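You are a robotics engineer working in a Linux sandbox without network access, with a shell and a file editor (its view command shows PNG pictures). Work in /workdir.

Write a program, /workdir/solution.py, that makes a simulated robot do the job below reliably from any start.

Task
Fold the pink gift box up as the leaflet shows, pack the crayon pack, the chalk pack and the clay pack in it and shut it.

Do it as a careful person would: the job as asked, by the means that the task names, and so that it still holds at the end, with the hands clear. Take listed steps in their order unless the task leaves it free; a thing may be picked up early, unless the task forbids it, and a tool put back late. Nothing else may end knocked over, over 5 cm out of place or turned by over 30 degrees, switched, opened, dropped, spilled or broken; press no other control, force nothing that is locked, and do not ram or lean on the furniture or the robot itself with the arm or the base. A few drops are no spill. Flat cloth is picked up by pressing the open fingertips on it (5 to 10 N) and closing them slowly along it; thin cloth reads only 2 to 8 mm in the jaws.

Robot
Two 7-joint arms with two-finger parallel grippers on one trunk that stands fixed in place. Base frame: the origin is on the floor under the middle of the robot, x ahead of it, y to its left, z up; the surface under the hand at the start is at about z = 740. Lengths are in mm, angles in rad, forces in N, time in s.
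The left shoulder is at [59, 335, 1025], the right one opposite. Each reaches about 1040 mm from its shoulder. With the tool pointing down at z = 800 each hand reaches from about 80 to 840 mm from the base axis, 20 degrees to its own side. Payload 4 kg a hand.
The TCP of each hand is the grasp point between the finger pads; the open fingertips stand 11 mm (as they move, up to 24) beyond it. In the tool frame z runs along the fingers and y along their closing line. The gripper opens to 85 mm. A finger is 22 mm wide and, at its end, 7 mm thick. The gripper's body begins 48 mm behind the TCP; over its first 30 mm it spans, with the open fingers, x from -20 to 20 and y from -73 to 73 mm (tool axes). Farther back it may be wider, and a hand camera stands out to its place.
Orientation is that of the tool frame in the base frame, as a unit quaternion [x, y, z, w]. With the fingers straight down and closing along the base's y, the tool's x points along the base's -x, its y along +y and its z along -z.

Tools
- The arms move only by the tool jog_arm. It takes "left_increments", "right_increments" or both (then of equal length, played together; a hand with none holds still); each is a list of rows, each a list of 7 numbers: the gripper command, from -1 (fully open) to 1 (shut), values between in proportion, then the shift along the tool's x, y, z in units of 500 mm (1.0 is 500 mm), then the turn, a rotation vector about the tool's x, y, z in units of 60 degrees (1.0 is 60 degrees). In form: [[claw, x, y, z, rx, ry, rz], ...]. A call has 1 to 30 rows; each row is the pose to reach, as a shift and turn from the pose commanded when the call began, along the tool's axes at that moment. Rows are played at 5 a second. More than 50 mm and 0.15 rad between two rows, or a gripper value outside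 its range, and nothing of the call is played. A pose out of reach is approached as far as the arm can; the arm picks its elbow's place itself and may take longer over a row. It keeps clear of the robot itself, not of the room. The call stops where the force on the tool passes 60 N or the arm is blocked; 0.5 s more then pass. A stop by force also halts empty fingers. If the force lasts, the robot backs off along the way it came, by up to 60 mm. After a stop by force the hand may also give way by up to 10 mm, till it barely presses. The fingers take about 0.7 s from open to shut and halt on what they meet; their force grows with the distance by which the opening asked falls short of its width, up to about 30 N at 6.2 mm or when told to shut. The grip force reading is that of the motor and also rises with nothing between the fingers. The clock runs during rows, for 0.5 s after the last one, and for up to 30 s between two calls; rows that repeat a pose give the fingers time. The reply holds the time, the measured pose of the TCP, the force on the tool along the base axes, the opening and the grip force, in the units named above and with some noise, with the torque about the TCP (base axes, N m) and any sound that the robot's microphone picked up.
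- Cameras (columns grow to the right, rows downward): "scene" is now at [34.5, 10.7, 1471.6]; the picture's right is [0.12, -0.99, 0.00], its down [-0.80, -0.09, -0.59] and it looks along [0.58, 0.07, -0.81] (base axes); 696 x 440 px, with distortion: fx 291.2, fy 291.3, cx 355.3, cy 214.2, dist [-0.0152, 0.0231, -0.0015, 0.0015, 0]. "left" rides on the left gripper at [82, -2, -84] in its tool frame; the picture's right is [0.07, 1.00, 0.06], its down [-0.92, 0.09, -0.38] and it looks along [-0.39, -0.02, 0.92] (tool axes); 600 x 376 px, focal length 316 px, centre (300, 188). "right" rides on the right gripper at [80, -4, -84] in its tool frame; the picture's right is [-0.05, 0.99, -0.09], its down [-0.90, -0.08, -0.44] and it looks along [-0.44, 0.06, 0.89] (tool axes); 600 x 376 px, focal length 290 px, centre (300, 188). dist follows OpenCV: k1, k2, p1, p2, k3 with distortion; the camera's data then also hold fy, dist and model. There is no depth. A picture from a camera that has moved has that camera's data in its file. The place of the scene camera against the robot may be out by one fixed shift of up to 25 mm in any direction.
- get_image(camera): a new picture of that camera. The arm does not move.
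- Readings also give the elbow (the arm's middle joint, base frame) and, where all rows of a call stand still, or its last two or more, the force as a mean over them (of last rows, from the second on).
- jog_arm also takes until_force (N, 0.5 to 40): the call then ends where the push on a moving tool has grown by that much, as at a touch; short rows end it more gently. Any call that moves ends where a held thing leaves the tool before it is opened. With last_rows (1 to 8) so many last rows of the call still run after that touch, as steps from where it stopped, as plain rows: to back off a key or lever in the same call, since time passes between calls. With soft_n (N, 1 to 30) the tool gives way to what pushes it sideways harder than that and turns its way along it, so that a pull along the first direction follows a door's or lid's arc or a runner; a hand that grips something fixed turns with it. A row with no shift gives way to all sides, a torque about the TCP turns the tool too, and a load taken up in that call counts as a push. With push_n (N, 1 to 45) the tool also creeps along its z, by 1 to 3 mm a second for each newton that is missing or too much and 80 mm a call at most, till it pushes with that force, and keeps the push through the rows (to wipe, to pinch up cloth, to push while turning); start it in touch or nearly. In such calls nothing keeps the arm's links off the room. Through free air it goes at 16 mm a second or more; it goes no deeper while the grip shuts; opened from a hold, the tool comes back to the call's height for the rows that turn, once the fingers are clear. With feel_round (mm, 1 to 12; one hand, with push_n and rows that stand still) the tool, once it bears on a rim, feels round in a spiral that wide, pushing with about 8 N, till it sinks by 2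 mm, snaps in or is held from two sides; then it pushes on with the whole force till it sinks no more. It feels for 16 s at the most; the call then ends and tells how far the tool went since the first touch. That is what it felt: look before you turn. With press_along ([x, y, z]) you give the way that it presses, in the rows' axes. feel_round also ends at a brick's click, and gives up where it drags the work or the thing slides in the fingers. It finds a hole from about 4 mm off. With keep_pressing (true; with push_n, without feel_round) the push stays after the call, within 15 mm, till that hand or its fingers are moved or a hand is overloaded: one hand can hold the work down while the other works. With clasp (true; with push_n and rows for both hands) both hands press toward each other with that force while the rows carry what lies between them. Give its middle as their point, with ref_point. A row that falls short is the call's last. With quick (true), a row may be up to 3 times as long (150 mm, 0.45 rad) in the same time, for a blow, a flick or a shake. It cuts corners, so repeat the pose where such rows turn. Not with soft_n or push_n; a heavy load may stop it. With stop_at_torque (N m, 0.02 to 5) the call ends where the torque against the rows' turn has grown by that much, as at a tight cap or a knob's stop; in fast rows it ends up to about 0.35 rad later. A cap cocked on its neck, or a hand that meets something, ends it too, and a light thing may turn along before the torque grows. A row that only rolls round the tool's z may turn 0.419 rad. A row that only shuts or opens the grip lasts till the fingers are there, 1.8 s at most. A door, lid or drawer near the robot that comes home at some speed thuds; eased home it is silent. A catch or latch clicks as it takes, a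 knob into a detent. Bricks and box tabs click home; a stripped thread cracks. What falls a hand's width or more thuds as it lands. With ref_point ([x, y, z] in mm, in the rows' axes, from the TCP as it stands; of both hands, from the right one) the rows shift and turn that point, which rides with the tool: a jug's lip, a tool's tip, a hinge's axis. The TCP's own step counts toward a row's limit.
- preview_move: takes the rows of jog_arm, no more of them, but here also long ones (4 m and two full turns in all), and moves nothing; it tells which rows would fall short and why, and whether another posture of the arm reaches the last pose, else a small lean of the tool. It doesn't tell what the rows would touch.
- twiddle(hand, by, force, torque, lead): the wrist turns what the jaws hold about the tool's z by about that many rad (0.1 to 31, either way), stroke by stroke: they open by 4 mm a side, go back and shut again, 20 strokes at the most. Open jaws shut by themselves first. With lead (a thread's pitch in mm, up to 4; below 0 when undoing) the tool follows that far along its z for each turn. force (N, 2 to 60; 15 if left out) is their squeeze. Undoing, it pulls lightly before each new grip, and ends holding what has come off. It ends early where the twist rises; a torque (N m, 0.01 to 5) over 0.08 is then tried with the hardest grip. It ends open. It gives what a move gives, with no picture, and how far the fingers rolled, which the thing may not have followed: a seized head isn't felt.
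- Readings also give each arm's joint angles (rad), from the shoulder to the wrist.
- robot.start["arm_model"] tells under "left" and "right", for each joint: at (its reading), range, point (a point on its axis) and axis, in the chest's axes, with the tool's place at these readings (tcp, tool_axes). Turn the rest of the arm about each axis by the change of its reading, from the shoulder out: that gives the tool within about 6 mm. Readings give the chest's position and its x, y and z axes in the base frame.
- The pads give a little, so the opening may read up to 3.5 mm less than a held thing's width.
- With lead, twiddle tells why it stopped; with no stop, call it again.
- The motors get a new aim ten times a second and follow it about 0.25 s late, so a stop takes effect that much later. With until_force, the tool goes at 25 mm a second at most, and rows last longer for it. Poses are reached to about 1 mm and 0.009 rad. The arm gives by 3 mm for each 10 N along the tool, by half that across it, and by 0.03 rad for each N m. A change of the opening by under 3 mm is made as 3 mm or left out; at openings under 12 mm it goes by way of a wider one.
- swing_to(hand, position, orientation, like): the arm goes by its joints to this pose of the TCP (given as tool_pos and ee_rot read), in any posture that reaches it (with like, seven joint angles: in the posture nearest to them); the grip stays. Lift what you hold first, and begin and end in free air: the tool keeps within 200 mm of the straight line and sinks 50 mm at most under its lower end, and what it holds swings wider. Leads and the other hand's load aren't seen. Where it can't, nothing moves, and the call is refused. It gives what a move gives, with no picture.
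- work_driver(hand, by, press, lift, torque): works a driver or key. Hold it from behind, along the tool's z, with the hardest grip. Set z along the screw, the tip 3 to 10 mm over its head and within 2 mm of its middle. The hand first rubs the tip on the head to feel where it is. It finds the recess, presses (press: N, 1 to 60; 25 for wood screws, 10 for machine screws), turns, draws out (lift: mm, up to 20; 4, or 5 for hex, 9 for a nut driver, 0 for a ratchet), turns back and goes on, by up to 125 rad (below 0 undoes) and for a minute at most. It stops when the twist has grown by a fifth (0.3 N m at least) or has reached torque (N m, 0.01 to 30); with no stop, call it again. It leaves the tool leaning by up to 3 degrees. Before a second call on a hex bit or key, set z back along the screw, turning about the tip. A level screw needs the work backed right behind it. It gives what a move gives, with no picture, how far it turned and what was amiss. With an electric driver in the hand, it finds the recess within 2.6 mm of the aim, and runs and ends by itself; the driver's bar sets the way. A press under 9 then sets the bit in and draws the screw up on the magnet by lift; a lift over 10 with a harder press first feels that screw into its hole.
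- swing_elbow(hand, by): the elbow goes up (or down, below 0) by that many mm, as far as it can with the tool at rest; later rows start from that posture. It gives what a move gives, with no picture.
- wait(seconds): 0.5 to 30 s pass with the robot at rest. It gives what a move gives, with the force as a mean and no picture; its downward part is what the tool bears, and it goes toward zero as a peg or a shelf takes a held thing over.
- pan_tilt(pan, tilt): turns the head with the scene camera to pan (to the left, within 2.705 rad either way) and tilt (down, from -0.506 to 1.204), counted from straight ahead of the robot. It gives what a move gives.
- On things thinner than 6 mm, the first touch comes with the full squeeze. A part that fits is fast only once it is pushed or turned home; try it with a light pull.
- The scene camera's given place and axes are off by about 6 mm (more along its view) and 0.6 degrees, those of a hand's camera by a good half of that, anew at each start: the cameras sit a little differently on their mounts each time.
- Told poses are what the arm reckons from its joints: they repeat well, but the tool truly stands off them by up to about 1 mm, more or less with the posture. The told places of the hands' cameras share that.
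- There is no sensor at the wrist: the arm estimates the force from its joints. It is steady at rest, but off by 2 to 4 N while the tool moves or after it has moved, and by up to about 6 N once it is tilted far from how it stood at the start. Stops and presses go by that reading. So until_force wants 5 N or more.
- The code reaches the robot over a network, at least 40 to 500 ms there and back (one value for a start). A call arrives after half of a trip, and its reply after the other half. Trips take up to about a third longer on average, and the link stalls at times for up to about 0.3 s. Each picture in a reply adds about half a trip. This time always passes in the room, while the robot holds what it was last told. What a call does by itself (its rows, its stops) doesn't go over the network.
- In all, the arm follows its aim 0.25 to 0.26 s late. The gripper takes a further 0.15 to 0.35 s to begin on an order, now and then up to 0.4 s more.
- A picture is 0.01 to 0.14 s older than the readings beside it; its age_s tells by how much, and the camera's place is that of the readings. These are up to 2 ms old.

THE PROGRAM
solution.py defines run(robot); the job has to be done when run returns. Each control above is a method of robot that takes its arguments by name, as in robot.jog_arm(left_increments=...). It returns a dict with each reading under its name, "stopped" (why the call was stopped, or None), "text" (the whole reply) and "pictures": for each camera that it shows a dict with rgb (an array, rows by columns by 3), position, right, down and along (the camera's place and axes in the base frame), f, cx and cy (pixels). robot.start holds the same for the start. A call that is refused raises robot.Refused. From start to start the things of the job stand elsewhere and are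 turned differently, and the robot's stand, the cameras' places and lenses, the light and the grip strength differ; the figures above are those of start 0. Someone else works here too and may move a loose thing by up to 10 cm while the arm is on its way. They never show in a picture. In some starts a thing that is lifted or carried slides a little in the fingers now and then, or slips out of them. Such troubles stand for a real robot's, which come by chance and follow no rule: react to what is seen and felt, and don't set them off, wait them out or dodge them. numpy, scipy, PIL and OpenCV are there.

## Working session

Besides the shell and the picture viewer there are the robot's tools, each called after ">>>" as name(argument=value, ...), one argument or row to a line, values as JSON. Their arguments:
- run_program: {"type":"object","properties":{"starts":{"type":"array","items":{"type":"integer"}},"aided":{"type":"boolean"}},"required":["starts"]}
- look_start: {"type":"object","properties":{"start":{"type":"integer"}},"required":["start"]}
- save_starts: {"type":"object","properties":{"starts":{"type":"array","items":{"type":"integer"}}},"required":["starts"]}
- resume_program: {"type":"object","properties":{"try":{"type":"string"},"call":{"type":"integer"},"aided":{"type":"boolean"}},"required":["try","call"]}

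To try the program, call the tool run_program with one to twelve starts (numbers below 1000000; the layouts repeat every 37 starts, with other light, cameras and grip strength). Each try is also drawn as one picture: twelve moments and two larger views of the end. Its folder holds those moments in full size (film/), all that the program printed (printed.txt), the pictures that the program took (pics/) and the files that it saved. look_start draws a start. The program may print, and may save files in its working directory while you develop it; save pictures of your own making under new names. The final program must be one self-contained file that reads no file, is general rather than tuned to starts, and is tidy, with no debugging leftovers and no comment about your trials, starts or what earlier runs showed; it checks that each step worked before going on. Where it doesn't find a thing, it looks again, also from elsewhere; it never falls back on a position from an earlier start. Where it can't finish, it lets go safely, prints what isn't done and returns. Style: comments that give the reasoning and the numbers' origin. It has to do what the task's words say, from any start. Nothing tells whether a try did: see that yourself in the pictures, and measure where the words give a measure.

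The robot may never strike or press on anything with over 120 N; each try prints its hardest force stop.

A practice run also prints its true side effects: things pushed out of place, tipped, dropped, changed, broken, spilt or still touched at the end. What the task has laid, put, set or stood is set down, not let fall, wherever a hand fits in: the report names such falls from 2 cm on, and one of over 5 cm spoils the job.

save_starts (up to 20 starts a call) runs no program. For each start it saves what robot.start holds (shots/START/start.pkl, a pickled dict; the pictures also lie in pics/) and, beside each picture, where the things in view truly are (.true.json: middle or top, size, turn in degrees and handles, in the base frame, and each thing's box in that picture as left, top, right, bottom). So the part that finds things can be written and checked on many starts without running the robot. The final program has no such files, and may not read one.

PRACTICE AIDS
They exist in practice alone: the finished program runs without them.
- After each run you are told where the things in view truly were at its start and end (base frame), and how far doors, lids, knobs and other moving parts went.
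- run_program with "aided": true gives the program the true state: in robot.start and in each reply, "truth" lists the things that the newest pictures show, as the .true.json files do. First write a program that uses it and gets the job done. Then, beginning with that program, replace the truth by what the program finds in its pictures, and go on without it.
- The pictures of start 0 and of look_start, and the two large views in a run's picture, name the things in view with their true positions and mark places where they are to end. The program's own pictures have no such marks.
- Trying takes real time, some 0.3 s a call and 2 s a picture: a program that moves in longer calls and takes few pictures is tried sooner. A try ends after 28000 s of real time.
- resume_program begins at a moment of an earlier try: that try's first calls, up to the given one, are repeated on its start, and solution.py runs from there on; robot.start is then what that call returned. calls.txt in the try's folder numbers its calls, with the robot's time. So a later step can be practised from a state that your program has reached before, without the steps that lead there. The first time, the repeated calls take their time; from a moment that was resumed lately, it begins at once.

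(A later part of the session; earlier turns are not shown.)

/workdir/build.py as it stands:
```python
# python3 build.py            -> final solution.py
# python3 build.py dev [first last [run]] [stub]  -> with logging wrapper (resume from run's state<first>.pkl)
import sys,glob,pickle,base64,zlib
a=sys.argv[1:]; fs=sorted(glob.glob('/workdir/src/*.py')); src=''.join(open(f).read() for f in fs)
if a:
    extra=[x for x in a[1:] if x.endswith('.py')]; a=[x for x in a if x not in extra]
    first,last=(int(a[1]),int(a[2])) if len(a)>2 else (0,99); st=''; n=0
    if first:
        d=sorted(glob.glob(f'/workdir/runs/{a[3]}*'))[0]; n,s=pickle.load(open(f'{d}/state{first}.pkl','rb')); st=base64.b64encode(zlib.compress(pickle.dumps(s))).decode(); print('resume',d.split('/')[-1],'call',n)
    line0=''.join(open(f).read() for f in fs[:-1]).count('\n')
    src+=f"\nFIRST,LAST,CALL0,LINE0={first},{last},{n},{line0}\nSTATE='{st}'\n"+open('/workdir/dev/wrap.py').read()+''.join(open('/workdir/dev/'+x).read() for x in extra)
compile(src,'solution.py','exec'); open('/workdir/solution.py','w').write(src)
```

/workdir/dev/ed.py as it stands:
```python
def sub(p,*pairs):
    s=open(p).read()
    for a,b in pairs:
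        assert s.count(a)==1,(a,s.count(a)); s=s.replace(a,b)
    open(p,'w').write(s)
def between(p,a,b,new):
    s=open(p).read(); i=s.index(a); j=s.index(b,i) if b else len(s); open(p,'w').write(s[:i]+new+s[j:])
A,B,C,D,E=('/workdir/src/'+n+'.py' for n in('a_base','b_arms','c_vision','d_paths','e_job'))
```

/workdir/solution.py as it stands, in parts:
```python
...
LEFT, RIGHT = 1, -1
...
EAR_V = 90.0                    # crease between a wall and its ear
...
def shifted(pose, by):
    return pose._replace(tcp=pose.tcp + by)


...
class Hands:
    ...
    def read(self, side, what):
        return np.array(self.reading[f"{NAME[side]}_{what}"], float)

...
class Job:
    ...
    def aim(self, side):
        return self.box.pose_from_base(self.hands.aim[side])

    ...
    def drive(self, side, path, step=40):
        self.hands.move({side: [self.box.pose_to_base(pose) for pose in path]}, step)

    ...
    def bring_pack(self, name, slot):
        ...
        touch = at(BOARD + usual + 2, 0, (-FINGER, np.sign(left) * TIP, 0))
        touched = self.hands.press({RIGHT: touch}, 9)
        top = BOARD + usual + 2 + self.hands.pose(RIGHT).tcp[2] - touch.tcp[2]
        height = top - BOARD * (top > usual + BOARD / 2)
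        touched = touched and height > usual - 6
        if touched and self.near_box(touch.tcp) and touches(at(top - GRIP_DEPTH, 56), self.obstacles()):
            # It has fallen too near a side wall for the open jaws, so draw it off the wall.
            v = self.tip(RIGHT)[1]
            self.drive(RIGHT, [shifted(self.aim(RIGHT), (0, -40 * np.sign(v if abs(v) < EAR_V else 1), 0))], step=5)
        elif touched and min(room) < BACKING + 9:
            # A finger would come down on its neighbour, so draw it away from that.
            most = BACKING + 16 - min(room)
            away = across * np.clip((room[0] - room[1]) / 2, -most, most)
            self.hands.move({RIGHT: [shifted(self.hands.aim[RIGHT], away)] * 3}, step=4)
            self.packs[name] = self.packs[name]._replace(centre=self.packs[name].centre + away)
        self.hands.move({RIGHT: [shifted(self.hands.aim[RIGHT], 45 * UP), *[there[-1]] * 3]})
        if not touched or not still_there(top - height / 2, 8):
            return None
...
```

```bash
cd /workdir && cat src/a_base.py src/b_arms.py src/d_paths.py; cat dev/wrap.py
```

```text
"""Fold the pink gift box up, pack the crayon, chalk and clay packs and shut it.

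The box is a one-piece mailer of 3 mm card. The leaflet's order is: front and back
wall up, ears in, side walls up and rolled over the ears till their tabs sit in the
slots, wings and tuck flap in, lid down. One hand always holds the box while the
other one folds, and pictures or touch confirm each step before the next begins.

Box frame: the origin lies on the table under the middle of the box's floor, u points
to the lid, v to the left and w up. Lengths are in mm and angles in degrees. A side
is +1 (left) or -1 (right) and names a hand as well as a side of the box.

A crease keeps about half of the angle it was bent to, and 0.6 of it after 10 s. So
whatever has to stand at 90 degrees by itself is bent to 145..160 and held there.
"""
from collections import namedtuple
from itertools import product
import re

import cv2
import numpy as np
from scipy import ndimage
from scipy.spatial.transform import Rotation

LEFT, RIGHT = 1, -1
SIDES = (LEFT, RIGHT)
NAME = {LEFT: "left", RIGHT: "right"}
UP = np.array([0.0, 0.0, 1.0])

# The blank's measures, taken from pictures of it. Creases lie in the card's middle.
CARD = 3.0
MID = CARD / 2
FLOOR_U, FLOOR_V = 56.6, 93.3   # half the floor, crease to crease
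WALL = 58.0                     # floor crease to a wall's top
EAR_V = 90.0                    # crease between a wall and its ear
FLAP = 119.0                    # floor crease to the end of a side flap
LID, LID_V = 107.9, 81.5        # the lid's length and half its width
RIM = 61.0                      # height of a rolled side wall
TRIES = 4                       # for each step
SETTLE = 10.0                   # s; a held crease takes no more set after this

# The fingers: half their width, and the thickness of the tip and of the part that
# begins 6 mm behind it.
FINGER, TIP, BACKING = 11.0, 6.5, 13.0
GRIP_DEPTH = 11.0               # how far the fingertips reach below a pack's top

Pose = namedtuple("Pose", "tcp axes opening")


class Trouble(Exception):
    """A step did not work out."""


def sin(angle):
    return np.sin(np.radians(angle))


def cos(angle):
    return np.cos(np.radians(angle))


def wrap(angle, period=360):
    return (angle + period / 2) % period - period / 2


def turn(axis, angle):
    """Matrix of a turn about a unit axis (Rodrigues' formula)."""
    x, y, z = axis
    k = np.array([[0, -z, y], [z, 0, -x], [-y, x, 0]], float)
    return np.eye(3) + sin(angle) * k + (1 - cos(angle)) * k @ k


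def sweep(start, end, step=6):
    """Values after start up to end, at most step apart."""
    return np.linspace(start, end, int(abs(end - start) / step) + 2)[1:]


def leaning(back, left):
    """The box's axes, leant to the left and then to the lid."""
    return turn((0, 1, 0), back) @ turn((1, 0, 0), -left)


def tip_length(opening):
    """TCP to fingertips: they ride on 57.5 mm links, 11 mm when open and 24 when shut."""
    return np.sqrt(57.5 ** 2 - (opening / 2 - 5.5) ** 2) - 33


def hand_at(point, back=0, left=0, spin=180, opening=0, spot=(0, 0, 0)):
    """The pose that brings a spot of the fingers to a point.

    The hand points down, but for its wrist leaning back and to the left. spin is the
    bearing of its camera from u: the jaws close along v at 0 and 180, along u at 90
    and -90. spot counts from between the fingertips, along the leant box axes.
    """
    lean = leaning(back, left)
    tcp = np.asarray(point, float) + lean @ (UP * tip_length(opening) - spot)
    return Pose(tcp, lean @ turn(UP, spin) @ np.diag([1.0, -1.0, -1.0]), opening)


def shifted(pose, by):
    return pose._replace(tcp=pose.tcp + by)


def drawn_back(pose, by):
    return shifted(pose, -by * pose.axes[:, 2])


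def jaws(pose, opening, rows=4):
    """Rows that stand still while the fingers travel (0.7 s from open to shut)."""
    return [pose._replace(opening=opening)] * rows


def touches(pose, points):
    """Whether any of the points lies within the outline of the fingers or the camera."""
    x, y, z = ((points - pose.tcp) @ pose.axes).T
    behind, half = tip_length(pose.opening) - z, pose.opening / 2
    fingers = (abs(x) < 20) & (abs(y) < np.interp(behind, (0, 36, 46, 90), (half + TIP, half + BACKING, half + 35, 73)))
    camera = (behind > 106) & (x > -55) & (x < 100) & (abs(y) < np.where(behind < 155, 25, 47))
    return ((behind > 0) & (fingers | camera)).any()


# ---------------------------------------------------------------- arms

class ArmModel:
    """One arm's kinematics, to try a path out before it is driven."""

    def __init__(self, start, side):
        model = start["arm_model"][NAME[side]]
        chest, chest_axes = np.array(start["chest position"]), np.array(start["chest axes"])
        self.zero = np.array(model["at"])
        self.low, self.high = np.array(model["range"]).T
        self.points = chest + np.array(model["point"]) @ chest_axes
        self.axes = np.array(model["axis"]) @ chest_axes
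        self.axes /= np.linalg.norm(self.axes, axis=1, keepdims=True)
        self.tcp = chest + np.array(model["tcp"]) @ chest_axes
        self.tool = Rotation.from_matrix((np.array(model["tool_axes"]) @ chest_axes).T).as_matrix()

    def forward(self, joints):
        """TCP, tool axes, and each joint's place and axis."""
        rotation, shift, points, axes = np.eye(3), np.zeros(3), [], []
        for point, axis, angle in zip(self.points, self.axes, np.degrees(joints - self.zero)):
            points.append(rotation @ point + shift)
            axes.append(rotation @ axis)
            rotation = rotation @ turn(axis, angle)
            shift = points[-1] - rotation @ point
        return rotation @ self.tcp + shift, rotation @ self.tool, np.array(points), np.array(axes)

    def follow(self, joints, pose):
        """Go to a nearby pose by the least joint motion, as the robot does.

        Gives the joints, their places and the miss (mm; 0.01 rad counts as 1 mm).
        """
        for _ in range(8):
            tcp, tool, points, axes = self.forward(joints)
            error = np.r_[(pose.tcp - tcp) / 1000, cv2.Rodrigues(pose.axes @ tool.T)[0].ravel()]
            miss = max(1000 * abs(error[:3]).max(), 100 * abs(error[3:]).max())
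            if miss < 0.5:
                break
            jacobian = np.vstack([np.cross(axes, tcp - points).T / 1000, axes.T])
            for _ in range(4):
                change = jacobian.T @ np.linalg.solve(jacobian @ jacobian.T + 1e-4 * np.eye(6), error)
                stuck = np.where(change > 0, joints >= self.high, joints <= self.low) & (change != 0)
                if not stuck.any():
                    break
                jacobian[:, stuck] = 0
            joints = np.clip(joints + change / max(1, abs(change).max() / 0.2), self.low, self.high)
        return joints, points, miss

    def strain(self, joints, rows, limit):
        """How near a path comes to what the arm cannot do: 0 is easy, 10 or more fails.

        The search ends early once limit is passed.
        """
        # Room wanted before each joint's ends (rad). A nearly straight elbow has little
        # reach left, and the arm tends to come out of it with the elbow hanging down.
        room_low = np.array([0.2, 0.2, 0.2, 0.6, 0.2, 0.2, 0.2])
        worst = 0.0
        for pose in rows:
            joints, points, miss = self.follow(joints, pose)
            near = np.maximum(1 - (joints - self.low) / room_low, 1 - (self.high - joints) / 0.2)
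            # The robot does not know the room, so keep the elbow high and near the trunk.
            elbow = points[3] - points[1]
            stray = max(0, abs(elbow[1]) - 220, 120 - elbow[2]) / 50
            worst = max(worst, near.clip(0).sum() + stray + (10 + miss if miss > 2 else 0))
            if worst > limit:
                break
        return worst


def rows_between(a, b, count):
    spin = cv2.Rodrigues(a.axes.T @ b.axes)[0]
    return [Pose(a.tcp + (b.tcp - a.tcp) * t, a.axes @ cv2.Rodrigues(spin * t)[0], b.opening)
            for t in np.arange(1, count + 1) / count]


def angle_between(a, b):
    """The turn from one pose to another, in rad."""
    return np.linalg.norm(cv2.Rodrigues(a.axes.T @ b.axes)[0])


def twist_between(a, b):
    """By how much the hand spins about its fingers from one pose to another."""
    r = a.axes.T @ b.axes
    return np.degrees(np.arctan2(r[0, 1] - r[1, 0], r[0, 0] + r[1, 1]))


def spun(pose, angle):
    return pose._replace(axes=pose.axes @ turn(UP, -angle))


def either_way_round(a, b):
    """Two paths from a to b, since the wrist's last joint has just under one full turn."""
    short = twist_between(a, b)
    twists = (sweep(0, twist, 60) for twist in (short, short - np.copysign(360, short)))
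    return [list(map(spun, rows_between(a, spun(b, -short), len(twist)), twist)) for twist in twists]


def cut_into_rows(paths, step=40):
    """Cut paths of equal length into rows under jog_arm's 50 mm and 0.15 rad."""
    rows = [[] for _ in paths]
    for i in range(1, len(paths[0])):
        count = 1 + int(max(max(np.linalg.norm(p[i].tcp - p[i - 1].tcp) / step,
                                angle_between(p[i - 1], p[i]) / 0.13) for p in paths))
        for out, path in zip(rows, paths):
            out += rows_between(path[i - 1], path[i], count)
    return rows


class Hands:
    """Drives the hands through poses in the base frame and keeps the last readings."""

    def __init__(self, robot):
        self.robot = robot
        self.reading = robot.start
        self.model = {side: ArmModel(robot.start, side) for side in SIDES}
        self.aim = {side: self.pose(side) for side in SIDES}
        self.clicks = 0                 # heard so far

    def read(self, side, what):
        return np.array(self.reading[f"{NAME[side]}_{what}"], float)

    def pose(self, side):
        return Pose(self.read(side, "tool_pos"), Rotation.from_quat(self.read(side, "ee_rot")).as_matrix(),
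                    self.opening(side))

    def opening(self, side):
        return float(np.clip(self.read(side, "opening"), 0, 85))

    def joints(self, side):
        return self.read(side, "joint angles")

    def lift_force(self, side):
        return self.read(side, "contact_force")[2]

    def carries(self, side):
        """Whether something as wide as a pack keeps the jaws from the opening asked."""
        return 25 < self.aim[side].opening < self.opening(side) - 1 < 55

    def wait(self, seconds):
        self.reading = self.robot.wait(seconds=seconds)

    def settle_for_measured(self, side):
        self.aim[side] = self.pose(side)._replace(opening=self.aim[side].opening)

    def take_up_slack(self, side):
        """In free air a hand is where it was told, so more than noise is an error in its aim."""
        if np.linalg.norm(self.pose(side).tcp - self.aim[side].tcp) > 2.5:
            self.settle_for_measured(side)

    def increment(self, side, pose):
        tcp, axes, _ = self.aim[side]
        return [float(1 - 2 * pose.opening / 85), *(axes.T @ (pose.tcp - tcp) / 500).tolist(),
                *(Rotation.from_matrix(axes.T @ pose.axes).as_rotvec() / np.radians(60)).tolist()]

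    def is_at(self, side, aim):
        """Under load a hand gives way by up to 0.9 mm and 0.004 rad for each newton."""
        load, pose = np.linalg.norm(self.read(side, "contact_force")), self.pose(side)
        return np.linalg.norm(pose.tcp - aim.tcp) < 5 + 0.9 * load and angle_between(pose, aim) < 0.04 + 0.004 * load

    def move(self, paths, step=40, carrying=False):
        """Drive {side: poses}; step is the longest row, so it sets the speed. A hand that
        is carrying something stays where it loses it."""
        rows = dict(zip(paths, cut_into_rows([[self.aim[s], *paths[s]] for s in paths], step)))
        stops = 0
        while any(rows.values()):
            before, count = dict(self.aim), len(next(iter(rows.values())))
            self.reading = self.robot.jog_arm(
                **{f"{NAME[s]}_increments": [self.increment(s, p) for p in rows[s][:30]] for s in rows})
            self.clicks += self.reading["text"].count("click")
            stopped = self.reading["stopped"]
            short = [s for s in rows if not self.is_at(s, rows[s][:30][-1])]
            self.aim.update({s: rows[s][:30][-1] for s in rows})
            if not stopped and not short:
                rows = {s: rows[s][30:] for s in rows}
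                continue
            for side in SIDES if stopped else short:
                self.settle_for_measured(side)
            stops += 1
            if stops > 8 or stopped and "left the tool" not in stopped:
                raise Trouble(stopped or "a pose is out of reach")
            if carrying and not all(map(self.carries, paths)):
                return
            if stopped:
                # Card that slides off a finger ends a call like this too. Go on from that
                # row, and give the holding hand its press back, which any stop takes away.
                row = re.search(r"row (\d+)", stopped)
                done = min(int(row.group(1)), count) - 1 if row else 0
                rows = {s: rows.get(s, [before[s]] * count) for s in SIDES}
            else:
                # A row that the arm does not quite reach ends the call. Pass over it.
                here = self.aim[short[0]]
                done = stops + np.argmin([np.linalg.norm(p.tcp - here.tcp) + 300 * angle_between(p, here)
                                          for p in rows[short[0]][:30]])
            rows = dict(zip(rows, cut_into_rows([[self.aim[s], *rows[s][done:]] for s in rows], 45)))

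    def unwind(self, side, pose):
        """Go to a pose in free air with the elbow straight up and the wrist's last joint
        in the half of its range from which the hand can spin to every pose of the job."""
        self.reading = self.robot.swing_to(hand=NAME[side], position=pose.tcp.tolist(),
                                           orientation=Rotation.from_matrix(pose.axes).as_quat().tolist(),
                                           like=[0, 0.4, 0, 1.4, 0, 1.4, -1.5 * side])
        self.settle_for_measured(side)

    def easiest(self, side, paths, handicaps=None, obstacles=np.empty((0, 3))):
        """The index of the path that keeps clear of the obstacles and strains the arm least.
        Of like ones, a shorter or an earlier one wins."""
        least, choice = np.inf, 0
        for i, path in enumerate(paths):
            rows = cut_into_rows([[self.aim[side], *path]])[0]
            cost = (handicaps[i] if handicaps else 0.01 * i) + 0.02 * len(rows)
            if cost < least:
                cost += 3 * sum(touches(pose, obstacles) for pose in rows)
                cost += self.model[side].strain(self.joints(side), rows, least - cost)
            if cost < least:
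                least, choice = cost, i
        return choice

    def press(self, poses, force):
        """Lower {side: pose of first touch} until each hand bears down with this force.

        Arm and fingers give by 0.3 to 0.8 mm for each newton, so 0.35 hardly overshoots.
        Tells whether there was something to press on.
        """
        self.move({s: [shifted(pose, 12 * UP)] for s, pose in poses.items()})
        free = {s: self.lift_force(s) for s in poses}
        missing = dict.fromkeys(poses, force)
        for _ in range(7):
            poses = {s: shifted(pose, -0.35 * missing[s] * UP) for s, pose in poses.items()}
            self.move({s: [pose] for s, pose in poses.items()}, step=4)
            missing = {s: force + free[s] - self.lift_force(s) for s in poses}
            if max(missing.values()) < 2 + 0.05 * force:
                return True
        return False

    def lower(self, side, most):
        """Go straight down until the hand, or what it holds, meets something."""
        rows = [self.increment(side, shifted(self.aim[side], -down * UP)) for down in sweep(0, most, 20)]
        self.reading = self.robot.jog_arm(**{f"{NAME[side]}_increments": rows}, until_force=8)
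        for each in SIDES:
            self.settle_for_measured(each)

    def let_go(self, side):
        """Take the load off, open the jaws and draw the fingers back along their length."""
        pose = self.pose(side)
        pose = pose._replace(opening=np.clip(pose.opening + 8, 24, 85))
        self.move({side: [*jaws(pose, pose.opening), drawn_back(pose, 70)]})


# ---------------------------------------------------------------- poses, mostly in the box frame

def aside(side):
    """In the base frame: out of the head camera's sight, and over the tallest things."""
    return hand_at((500, side * 330, 1040), 0, side * 10, 90)


def home(side, spin=180, opening=0):
    """Beside and above the box: clear of it at every stage, and with all of it in view."""
    return hand_at((25, side * 190, 200), 12, side * 20, spin, opening)


def over_box(v):
    """The right hand in front of the open lid, its camera looking down into the box."""
    return hand_at((0, v, 110), -10, opening=85)


def on_wall(end, angle, radius, v, off=0):
    """A point of the front or back wall folded by angle, off mm outside its middle."""
    return np.array([end * (FLOOR_U + radius * cos(angle) + off * sin(angle)), v,
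                     MID + radius * sin(angle) - off * cos(angle)])


def on_raised_blank(angle, radius, v):
    """A point of the floor and front wall, raised as one about the back crease."""
    return np.array([FLOOR_U - radius * cos(angle), v, MID + radius * sin(angle)])


def on_flap(side, angle, radius):
    return np.array([0, side * (FLOOR_V + radius * cos(angle)), 1 + radius * sin(angle)])


def astride_side_wall(side, v, w, out=0, opening=42, pad=1):
    """The tip of the outer (1) or inner (-1) pad, or the middle (0), at a point."""
    return hand_at((0, side * v, w), -6, side * out, 180, opening, (0, pad * side * opening / 2, 0))


def behind_back_wall(side, angle, radius, v, back=0):
    """The shut fingertips' front corner on the outside of the back wall or the lid."""
    return hand_at(on_wall(BACK, angle, radius, side * v, MID), back, side * 42, spot=(-FINGER, side * TIP, 0))


def ear_push(side, end, crease_v, height, first, last):
    """Two paths: the shut fingers push an ear or a wing round its upright crease from the
    first angle to the last, and they come back. They push 38 mm from the crease, and low
    down, so that the wall is not bent. The hand leans outward, and away from the lid."""
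    corners = np.array([(x, k * y, z) for x in (-FINGER, FINGER) for k in (-1, 1)
                        for y, z in ((TIP, 0), (BACKING, -6))])

    def pusher(angle, gap=0, up=0, radius=38):
        back, out = (-22, 42) if end == BACK else (8, 30)
        pose = hand_at((end * FLOOR_U, side * crease_v, height + up), back * np.clip(angle / 90, 0, 1), side * out)
        along = np.array([-end * sin(angle), side * cos(angle), 0])
        ahead = np.array([-end * cos(angle), -side * sin(angle), 0])
        return shifted(pose, radius * along - (MID + gap + (corners @ pose.axes.T @ ahead).max()) * ahead)

    return ([pusher(0, 25, 70, 85), pusher(first, 25, 0, 70), pusher(first, 25), *map(pusher, sweep(first, last, 7))],
            [*map(pusher, sweep(last, 80, 12)), pusher(80, 15, 70)])


def on_tuck(side, angle=0, opening=0):
    """Jaws round the tuck flap. As it is bent forward the lid leans back a little, which
    bends the crease further without bringing the wrist down on the table."""
    lid = 0.15 * angle
    point = (57.5 + LID * sin(lid) - 20 * sin(angle), side * 30, MID + WALL + LID * cos(lid) + 20 * cos(angle))
    return hand_at(point, -angle, side * 35, 90, opening)


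def lid_contacts(lid, tuck, behind):
    """Points on the outside of lid and tuck flap, behind mm and 28 mm from their crease."""
    def way(angle):
        return np.array([-sin(angle), 0, cos(angle)])

    crease = (57.5, -14, MID + WALL) + LID * way(lid)
    return (crease - behind * way(lid) + MID * way(lid - 90),
            crease + 28 * way(lid + tuck) + MID * way(lid + tuck - 90))


def on_lid(lid, behind, opening, back=0):
    """The right hand's rear fingertip on the lid; the other finger stands before the tuck."""
    return hand_at(lid_contacts(lid, 0, behind)[0], back, -25, 90, opening, (opening / 2, -FINGER, 0))


def astride_lid(lid, tuck):
    """One fingertip on the lid and one on the tuck flap: the opening sets their angle."""
    span = np.subtract(*lid_contacts(lid, tuck, 34))
    return on_lid(lid, 34, np.linalg.norm(span), np.degrees(np.arctan2(-span[2], span[0])))


# ======== dev wrapper
import sys, pickle, builtins, time, base64, zlib, traceback
def log(*a): builtins.print(*a, file=open('log.txt', 'a'))
SH={'back wall':'B','front wall':'F','left outer wall':'LO','right outer wall':'RO','left back ear':'lbe','right back ear':'rbe','left front ear':'lfe','right front ear':'rfe','left wall top':'LT','right wall top':'RT','lid':'lid','left inner wall':'LI','right inner wall':'RI','left lid wing':'lw','right lid wing':'rw','tuck flap':'tk'}
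def true_box(T):
    B=T.get('pink gift box')
    if not B: return None
    M={'back wall':(56.6,0),'front wall':(-56.6,0),'left outer wall':(0,93.3),'right outer wall':(0,-93.3)}
    X=[(m,T['pink gift box '+k]['pivot']) for k,m in M.items() if 'pink gift box '+k in T]+[((0,0),B['centre'])]
    m=np.array([x[0] for x in X]);p=np.array([x[1][:2] for x in X]); yaw=wrap(B['yaw']+90)
    if len(X)>=4:
        m0=m-m.mean(0);p0=p-p.mean(0)
        yaw+=wrap(np.degrees(np.arctan2((m0[:,0]*p0[:,1]-m0[:,1]*p0[:,0]).sum(),(m0*p0).sum()))-yaw)/2
    return Box([*(p-m@turn(UP,yaw)[:2,:2].T).mean(0),(B['centre'][2]-1.5+B['foot_top_z'][0])/2],yaw)
class Spy:
    def __init__(s, robot):
        s.r=robot; s.start=robot.start; s.Refused=robot.Refused; s.n=CALL0; s.seen={}; s.job=None; s.T={}; s.last=robot.start; s.shown={}; s.cpu=time.process_time(); s.packs={}; s.txt={}
    def __getattr__(s, name):
        def call(**k):
            cpu=time.process_time()-s.cpu
            out=getattr(s.r,name)(**k); s.n+=1
            f=sys._getframe(1); chain=[]
            while f and f.f_code.co_name!='run':
                if f.f_code.co_name not in('move','drive','<genexpr>','<listcomp>','<dictcomp>','<lambda>','picture','hand_view','call','wait','attempt'): chain.append(f)
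                f=f.f_back
            tag='/'.join(dict.fromkeys(f.f_code.co_name[:11]+(str(f.f_lineno-LINE0) if f.f_code.co_name not in ('press','approach','swing','grip','let_go','lift_off') else '') for f in chain[:3][::-1][-2:]))
            T={t['name']:t for t in out.get('truth',[])}; s.T=T; j=s.job
            if name!='get_image': s.last=out
            o=f"{s.n} {s.last['time_s']:.0f}s {tag}"+('' if name=='jog_arm' else ' '+name+':'+str(k.get('camera','')))+(f' cpu{cpu:.1f}' if cpu>1.5 else '')
            tb=true_box(T)
            if tb: s.tb=tb
            if tb and j and j.box:
                t=f" box{','.join(f'{x:.0f}' for x in j.box.from_base(tb.place))} y{wrap(tb.yaw-j.box.yaw):.0f} t{T['pink gift box']['tilt']:.0f}".replace('-0','0')
                if t!=s.txt.get('b'): o+=t
                s.txt['b']=t
            now={SH[n[14:]]:t['now'] for n,t in T.items() if n[14:] in SH}; s.seen.update(now)
            ch={n:a for n,a in now.items() if abs(a-s.shown.get(n,0))>1.5}; s.shown.update(ch)
            o+=''.join(f' {n}={a:.0f}' for n,a in ch.items())
            for n,t in T.items():
                if n.endswith(' pack') and j and j.box:
                    if n in s.packs and (np.linalg.norm(np.subtract(t['centre'],s.packs[n]['centre']))>1.5 or abs(t['yaw']-s.packs[n]['yaw'])>2):
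                        o+=f" {n[:4]}{','.join(f'{x:.0f}' for x in j.box.from_base(np.array(t['centre'])))}y{wrap(t['yaw']-j.box.yaw,180):.0f}t{t['tilt']:.0f}"; s.packs[n]=t
                    s.packs.setdefault(n,t)
            if name=='get_image':
                pickle.dump(dict(pic=out['pictures'][k['camera']],cam=k['camera'],tag=[f.f_code.co_name for f in chain],truth=T,folds=dict(s.seen),state=state(j,0),last={a:b for a,b in s.last.items() if a not in('pictures','truth','arm_model')}),open(f'p{s.n:03d}.pkl','wb'))
            elif j and j.box:
                for h in('left','right'):
                    p=np.array(out[h+'_tool_pos']); R=Rotation.from_quat(out[h+'_ee_rot']).as_matrix()
                    tip=j.box.from_base(p+R[:,2]*tip_length(np.clip(out[h+'_opening'],0,85)))
                    F=np.array(out[h+'_contact_force'])@j.box.axes
                    if h+'_increments' in k or np.linalg.norm(F-s.txt.get(h,0))>4:
                        s.txt[h]=F
                        o+=(f" |{h[0]} "+','.join(f'{x:.0f}' for x in tip)+(' F'+','.join(f'{x:.0f}' for x in F) if np.linalg.norm(F)>4 else '')+f" w{out[h+'_opening']:.1f}").replace('-0,','0,')
                for side in SIDES:
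                    if NAME[side]+'_increments' in k:
                        q=np.array(out[NAME[side]+'_joint angles']); m=j.hands.model[side]
                        lim=[i+1 for i in range(7) if min(q[i]-m.low[i],m.high[i]-q[i])<.05]
                        if lim: o+=f' LIM{NAME[side][0]}{lim}'
            if name!='get_image': o+=' '+' '.join(l[:90] for l in out['text'].split('\n') if not re.match(r'(time_s|left|right|chest|head)',l))
            log(o); s.cpu=time.process_time()
            return out
        return call
def state(j,full=1):
    d={}
    for k,v in vars(j).items():
        if k in('robot','hands') or (k=='map' and not full): continue
        d[k]=('Holds',{s:h.__name__ for s,h in v.items()}) if k=='holds' else ('Box',v.place,v.yaw,v.folds) if isinstance(v,Box) else ('Map',v.grid.points[len(v.grid.points)//2,len(v.grid.points)//2],{a:b for a,b in vars(v).items() if a!='grid'}) if isinstance(v,TableMap) else ('Packs',{n:tuple(p) for n,p in v.items()}) if k in('packs','packed') else ('',v)
    d['aim']=('',{s:tuple(p) for s,p in j.hands.aim.items()})
    return d
def restore(j,d):
    for k,v in d.items():
        if k=='aim': j.hands.aim={s:Pose(*p) for s,p in v[1].items()}; continue
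        if v[0]=='Box': v=Box(*v[1:])
        elif v[0]=='Map': m=TableMap.__new__(TableMap); m.grid=Grid(v[1],600,4); vars(m).update(v[2]); v=m
        elif v[0]=='Holds': v={s:getattr(j,n) for s,n in v[1].items()}
        elif v[0]=='Packs': v={n:Pack(*p) for n,p in v[1].items()}
        else: v=v[1]
        setattr(j,k,v)
_arr=Hands.is_at
def is_at(s,side,a):
    r=_arr(s,side,a)
    if not r and not s.reading['stopped']: log('  SHORT',NAME[side],round(np.linalg.norm(a.tcp-s.pose(side).tcp),1),round(angle_between(a,s.pose(side)),3),s.joints(side).round(2))
    return r
Hands.is_at=is_at
Job0,run0=Job,run
def print(*a): builtins.print(*a); log('PRINT',*a)
class Job(Job0):
    def __init__(s,robot):
        Job0.__init__(s,robot); robot.job=s; robot.i=-1
        if STATE: restore(s,pickle.loads(zlib.decompress(base64.b64decode(STATE))))
    def attempt(s,step,*a):
        s.robot.i+=1; i=s.robot.i
        if i<FIRST: return
        if i>LAST: raise SystemExit
        log('==',i,step.__name__,*a,'call',s.robot.n); pickle.dump((s.robot.n,state(s)),open(f'state{i}.pkl','wb'))
        return Job0.attempt(s,step,*a)
    def clear_hands(s):
        s.robot.get_image(camera='scene'); Job0.clear_hands(s); s.robot.get_image(camera='scene')
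    def look(s,side,anew=False):
        old=s.box; v=Job0.look(s,side,anew); tb=true_box(s.robot.T)
        d=lambda a,b:','.join(f'{x:.1f}' for x in(*a.from_base(b.place)[:2],wrap(b.yaw-a.yaw)))
        log('  LOOK NOFIT' if s.box is old else '  LOOK moved',d(old,s.box),'err',d(tb,s.box) if tb else ''); return v
    def check(s,side,wanted,given=()):
        try: Job0.check(s,side,wanted,given)
        finally: log('  CHECK',{n:s.box.folds[n] for n in wanted})
    def plan_pick(s,pack,slot):
        p=Job0.plan_pick(s,pack,slot); log('  PLAN',pack.name,s.box.from_base(pack.centre).round(),np.round(p[:3]),round(pack.width,1)); return p
def run(robot):
    try: run0(Spy(robot))
    except SystemExit: pass
    except Exception: log(traceback.format_exc()); raise
    log('END')
```

```bash
cd /workdir && cp -r src dev/src064 && python3 - <<'EOF'
exec(open('dev/ed.py').read())
sub(E,("""            self.drive(RIGHT, [shifted(self.aim(RIGHT), (0, -40 * np.sign(v if abs(v) < EAR_V else 1), 0))], step=5)
""","""            by = 27 * np.sign(v) - v if abs(v) < EAR_V else -40
            self.drive(RIGHT, [shifted(self.aim(RIGHT), (0, by, 0))] * 3, step=5)
"""))
EOF
python3 build.py dev && wc -l solution.py && tail -5 solution.py
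```

```text
1717 solution.py
def run(robot):
    try: run0(Spy(robot))
    except SystemExit: pass
    except Exception: log(traceback.format_exc()); raise
    log('END')
```

>>> run_program(
  starts=[38,51,54,26,27,28,29,31,32,33,35,36],
  aided=true,
)

```text
start 38: the program ran to its end; ended at 718 s after 302 calls; force stops 0; side effects: none; picture: runs/065_start38/film.png
truly, at the start (base frame, mm): pink gift box middle [371.0, 75.0, 736.0], turned -71.0 degrees; crayon pack middle [580.0, -379.0, 749.0], turned 165.0 degrees; pink gift box inside top [374.0, 76.0, 738.0], turned -71.0 degrees; chalk pack middle [496.0, -364.0, 752.0], turned -100.0 degrees; clay pack middle [391.0, -394.0, 751.0], turned -129.0 degrees; pink gift box right back ear middle [488.0, -6.0, 736.0], turned to 0.0 degrees (shut 90.0, open 0.0); pink gift box back wall middle [452.0, 103.0, 736.0], turned to -0.0 degrees (shut 90.0, open 0.0); pink gift box right outer wall middle [411.0, -41.0, 736.0], turned to -0.0 degrees (shut 90.0, open 0.0); pink gift box right lid wing middle [565.0, 33.0, 736.0], turned to 0.0 degrees (shut 90.0, open 0.0); pink gift box right wall top middle [421.0, -72.0, 736.0], turned to 0.0 degrees (shut 90.0, open 0.0); pink gift box lid middle [531.0, 130.0, 736.0], turned to -0.0 degrees (shut 90.0, open 0.0); pink gift box right inner wall middle [432.0, -102.0, 736.0], turned to 0.0 degrees (shut 90.0, open 0.0); pink gift box right front ear middle [329.0, -61.0, 736.0], turned to -0.0 degrees (shut 90.0, open 0.0); pink gift box front wall middle [290.0, 47.0, 736.0], turned to 0.0 degrees (shut 90.0, open 0.0); pink gift box left back ear middle [412.0, 211.0, 736.0], turned to 0.0 degrees (shut 90.0, open 0.0); pink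 gift box tuck flap middle [606.0, 157.0, 736.0], turned to -0.0 degrees (shut 90.0, open 0.0)
truly, at the end (base frame, mm): pink gift box middle [479.0, 146.0, 736.0], turned -86.0 degrees; crayon pack middle [481.0, 105.0, 746.0], turned -177.0 degrees; pink gift box inside top [483.0, 147.0, 738.0], turned -86.0 degrees; chalk pack middle [477.0, 152.0, 749.0], turned 4.0 degrees; clay pack middle [474.0, 198.0, 748.0], turned 5.0 degrees; pink gift box left wall top middle [473.0, 236.0, 794.0], turned to 93.1 degrees (shut 90.0, open 0.0); pink gift box left lid wing middle [474.0, 227.0, 771.0], turned to 93.9 degrees (shut 90.0, open 0.0); pink gift box left outer wall middle [473.0, 240.0, 765.0], turned to 89.5 degrees (shut 90.0, open 0.0); pink gift box left inner wall middle [473.0, 233.0, 765.0], turned to 86.2 degrees (shut 90.0, open 0.0); pink gift box lid middle [480.0, 146.0, 792.0], turned to 91.2 degrees (shut 90.0, open 0.0); pink gift box front wall middle [422.0, 143.0, 765.0], turned to 89.3 degrees (shut 90.0, open 0.0); pink gift box tuck flap middle [425.0, 143.0, 764.0], turned to 88.4 degrees (shut 90.0, open 0.0); pink gift box back wall middle [535.0, 150.0, 765.0], turned to 91.1 degrees (shut 90.0, open 0.0); pink gift box right wall top middle [485.0, 56.0, 794.0], turned to 93.3 degrees (shut 90.0, open 0.0); pink gift box right lid wing middle [485.0, 65.0, 771.0], turned to 90.6 degrees (shut 90.0, open 0.0); pink gift box right inner wall middle [485.0, 60.0, 765.0], turned to 86.0 degrees (shut 90.0, open 0.0)
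truly, parts that move: pink gift box right back ear turns from 90 (shut) to 0 (open) degrees: 0 at the start, -29.3 to 158.5 on the way, 89.5 at the end; pink gift box back wall turns from 90 (shut) to 0 (open) degrees: -0 at the start, -0 to 141.7 on the way, 91.1 at the end; pink gift box right outer wall turns from 90 (shut) to 0 (open) degrees: -0 at the start, -0 to 90.5 on the way, 89.5 at the end; pink gift box right lid wing turns from 90 (shut) to 0 (open) degrees: 0 at the start, 0 to 153.3 on the way, 90.6 at the end; pink gift box right wall top turns from 90 (shut) to 0 (open) degrees: 0 at the start, 0 to 98.8 on the way, 93.3 at the end; pink gift box lid turns from 90 (shut) to 0 (open) degrees: -0 at the start, -6.4 to 91.2 on the way, 91.2 at the end; pink gift box right inner wall turns from 90 (shut) to 0 (open) degrees: 0 at the start, 0 to 109.4 on the way, 86 at the end; pink gift box right front ear turns from 90 (shut) to 0 (open) degrees: -0 at the start, -6.7 to 157.4 on the way, 89.5 at the end
The box is folded, packed and shut.

start 51: the program ran to its end; ended at 655 s after 267 calls; force stops 0; side effects: none; picture: runs/065_start51/film.png
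truly, at the start (base frame, mm): pink gift box middle [455.0, 230.0, 743.0], turned -92.0 degrees; crayon pack middle [568.0, -146.0, 757.0], turned -71.0 degrees; pink gift box inside top [459.0, 230.0, 745.0], turned -92.0 degrees; chalk pack middle [482.0, -165.0, 759.0], turned -133.0 degrees; clay pack middle [394.0, -209.0, 758.0], turned 105.0 degrees; pink gift box back wall middle [541.0, 226.0, 743.0], turned to -0.0 degrees (shut 90.0, open 0.0); gift board middle [490.0, -175.0, 745.0], turned 111.0 degrees; pink gift box left back ear middle [544.0, 341.0, 743.0], turned to 0.0 degrees (shut 90.0, open 0.0); pink gift box left lid wing middle [630.0, 326.0, 743.0], turned to 0.0 degrees (shut 90.0, open 0.0); pink gift box lid middle [624.0, 223.0, 743.0], turned to -0.0 degrees (shut 90.0, open 0.0); pink gift box left outer wall middle [460.0, 352.0, 743.0], turned to -0.0 degrees (shut 90.0, open 0.0); pink gift box left wall top middle [462.0, 384.0, 743.0], turned to 0.0 degrees (shut 90.0, open 0.0); pink gift box tuck flap middle [705.0, 219.0, 743.0], turned to -0.0 degrees (shut 90.0, open 0.0); pink gift box left inner wall middle [463.0, 416.0, 743.0], turned to 0.0 degrees (shut 90.0, open 0.0); pink gift box right back ear middle [534.0, 112.0, 743.0], turned to 0.0 degrees (shut 90.0, open 0.0); pink gift box right lid wing middle [621.0, 119.0, 743.0], turned to 0.0 degrees (shut 90.0, open 0.0)
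truly, at the end (base frame, mm): pink gift box middle [478.0, 163.0, 743.0], turned -90.0 degrees; crayon pack middle [477.0, 167.0, 754.0], turned 0.0 degrees; pink gift box inside top [482.0, 163.0, 745.0], turned -90.0 degrees; chalk pack middle [480.0, 123.0, 756.0], turned 179.0 degrees; clay pack middle [476.0, 210.0, 755.0], turned -177.0 degrees; pink gift box left wall top middle [477.0, 253.0, 801.0], turned to 89.4 degrees (shut 90.0, open 0.0); pink gift box left lid wing middle [478.0, 245.0, 778.0], turned to 90.4 degrees (shut 90.0, open 0.0); pink gift box left outer wall middle [477.0, 257.0, 773.0], turned to 89.5 degrees (shut 90.0, open 0.0); pink gift box left inner wall middle [477.0, 250.0, 773.0], turned to 89.9 degrees (shut 90.0, open 0.0); pink gift box lid middle [478.0, 163.0, 799.0], turned to 91.4 degrees (shut 90.0, open 0.0); pink gift box front wall middle [421.0, 163.0, 772.0], turned to 89.4 degrees (shut 90.0, open 0.0); pink gift box tuck flap middle [424.0, 163.0, 771.0], turned to 88.2 degrees (shut 90.0, open 0.0); pink gift box back wall middle [534.0, 163.0, 773.0], turned to 91.0 degrees (shut 90.0, open 0.0); pink gift box right wall top middle [478.0, 73.0, 801.0], turned to 90.9 degrees (shut 90.0, open 0.0); pink gift box right lid wing middle [478.0, 83.0, 778.0], turned to 93.6 degrees (shut 90.0, open 0.0); pink gift box right inner wall middle [478.0, 77.0, 773.0], turned to 88.4 degrees (shut 90.0, open 0.0)
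truly, parts that move: pink gift box back wall turns from 90 (shut) to 0 (open) degrees: -0 at the start, -0 to 147.7 on the way, 91 at the end; pink gift box left back ear turns from 90 (shut) to 0 (open) degrees: 0 at the start, -27.8 to 154.8 on the way, 89.5 at the end; pink gift box left lid wing turns from 90 (shut) to 0 (open) degrees: 0 at the start, 0 to 155.3 on the way, 90.4 at the end; pink gift box lid turns from 90 (shut) to 0 (open) degrees: -0 at the start, -6.6 to 91.4 on the way, 91.4 at the end; pink gift box left outer wall turns from 90 (shut) to 0 (open) degrees: -0 at the start, -0 to 90.6 on the way, 89.5 at the end; pink gift box left wall top turns from 90 (shut) to 0 (open) degrees: 0 at the start, -0.7 to 98.1 on the way, 89.4 at the end; pink gift box tuck flap turns from 90 (shut) to 0 (open) degrees: -0 at the start, -1.3 to 108.3 on the way, 88.2 at the end; pink gift box left inner wall turns from 90 (shut) to 0 (open) degrees: 0 at the start, 0 to 110.3 on the way, 89.9 at the end
The box is folded, packed and shut.

start 54: the program ran to its end; ended at 704 s after 276 calls; force stops 0; side effects: none; picture: runs/065_start54/film.png
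truly, at the start (base frame, mm): pink gift box middle [319.0, 308.0, 740.0], turned -92.0 degrees; crayon pack middle [501.0, -177.0, 754.0], turned -79.0 degrees; pink gift box inside top [323.0, 308.0, 742.0], turned -92.0 degrees; chalk pack middle [423.0, -132.0, 756.0], turned -105.0 degrees; clay pack middle [353.0, -127.0, 755.0], turned -82.0 degrees; gift board middle [438.0, -150.0, 742.0], turned 83.0 degrees; box leaflet middle [763.0, -86.0, 872.0], turned -87.0 degrees; pink gift box back wall middle [405.0, 305.0, 740.0], turned to -0.0 degrees (shut 90.0, open 0.0); pink gift box lid middle [488.0, 303.0, 740.0], turned to -0.0 degrees (shut 90.0, open 0.0); pink gift box left lid wing middle [492.0, 406.0, 740.0], turned to 0.0 degrees (shut 90.0, open 0.0); pink gift box left back ear middle [406.0, 420.0, 740.0], turned to 0.0 degrees (shut 90.0, open 0.0); pink gift box right lid wing middle [486.0, 200.0, 740.0], turned to 0.0 degrees (shut 90.0, open 0.0); pink gift box tuck flap middle [568.0, 301.0, 740.0], turned to -0.0 degrees (shut 90.0, open 0.0); pink gift box right back ear middle [400.0, 191.0, 740.0], turned to 0.0 degrees (shut 90.0, open 0.0); pink gift box left outer wall middle [322.0, 430.0, 740.0], turned to -0.0 degrees (shut 90.0, open 0.0); pink gift box right outer wall middle [316.0, 185.0, 740.0], turned to -0.0 degrees (shut 90.0, open 0.0)
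truly, at the end (base frame, mm): pink gift box middle [440.0, 220.0, 740.0], turned -80.0 degrees; crayon pack middle [451.0, 179.0, 752.0], turned 8.0 degrees; pink gift box inside top [444.0, 221.0, 742.0], turned -80.0 degrees; chalk pack middle [441.0, 225.0, 753.0], turned 10.0 degrees; clay pack middle [435.0, 268.0, 752.0], turned 9.0 degrees; pink gift box left wall top middle [425.0, 309.0, 798.0], turned to 89.5 degrees (shut 90.0, open 0.0); pink gift box left lid wing middle [427.0, 300.0, 775.0], turned to 94.1 degrees (shut 90.0, open 0.0); pink gift box left outer wall middle [424.0, 312.0, 770.0], turned to 89.5 degrees (shut 90.0, open 0.0); pink gift box left inner wall middle [425.0, 305.0, 770.0], turned to 89.8 degrees (shut 90.0, open 0.0); pink gift box lid middle [441.0, 220.0, 796.0], turned to 91.2 degrees (shut 90.0, open 0.0); pink gift box front wall middle [384.0, 210.0, 769.0], turned to 89.3 degrees (shut 90.0, open 0.0); pink gift box tuck flap middle [387.0, 211.0, 768.0], turned to 88.4 degrees (shut 90.0, open 0.0); pink gift box back wall middle [495.0, 230.0, 770.0], turned to 91.1 degrees (shut 90.0, open 0.0); pink gift box right wall top middle [456.0, 131.0, 798.0], turned to 92.7 degrees (shut 90.0, open 0.0); pink gift box right lid wing middle [454.0, 141.0, 775.0], turned to 95.1 degrees (shut 90.0, open 0.0); pink gift box right inner wall middle [455.0, 135.0, 770.0], turned to 86.6 degrees (shut 90.0, open 0.0)
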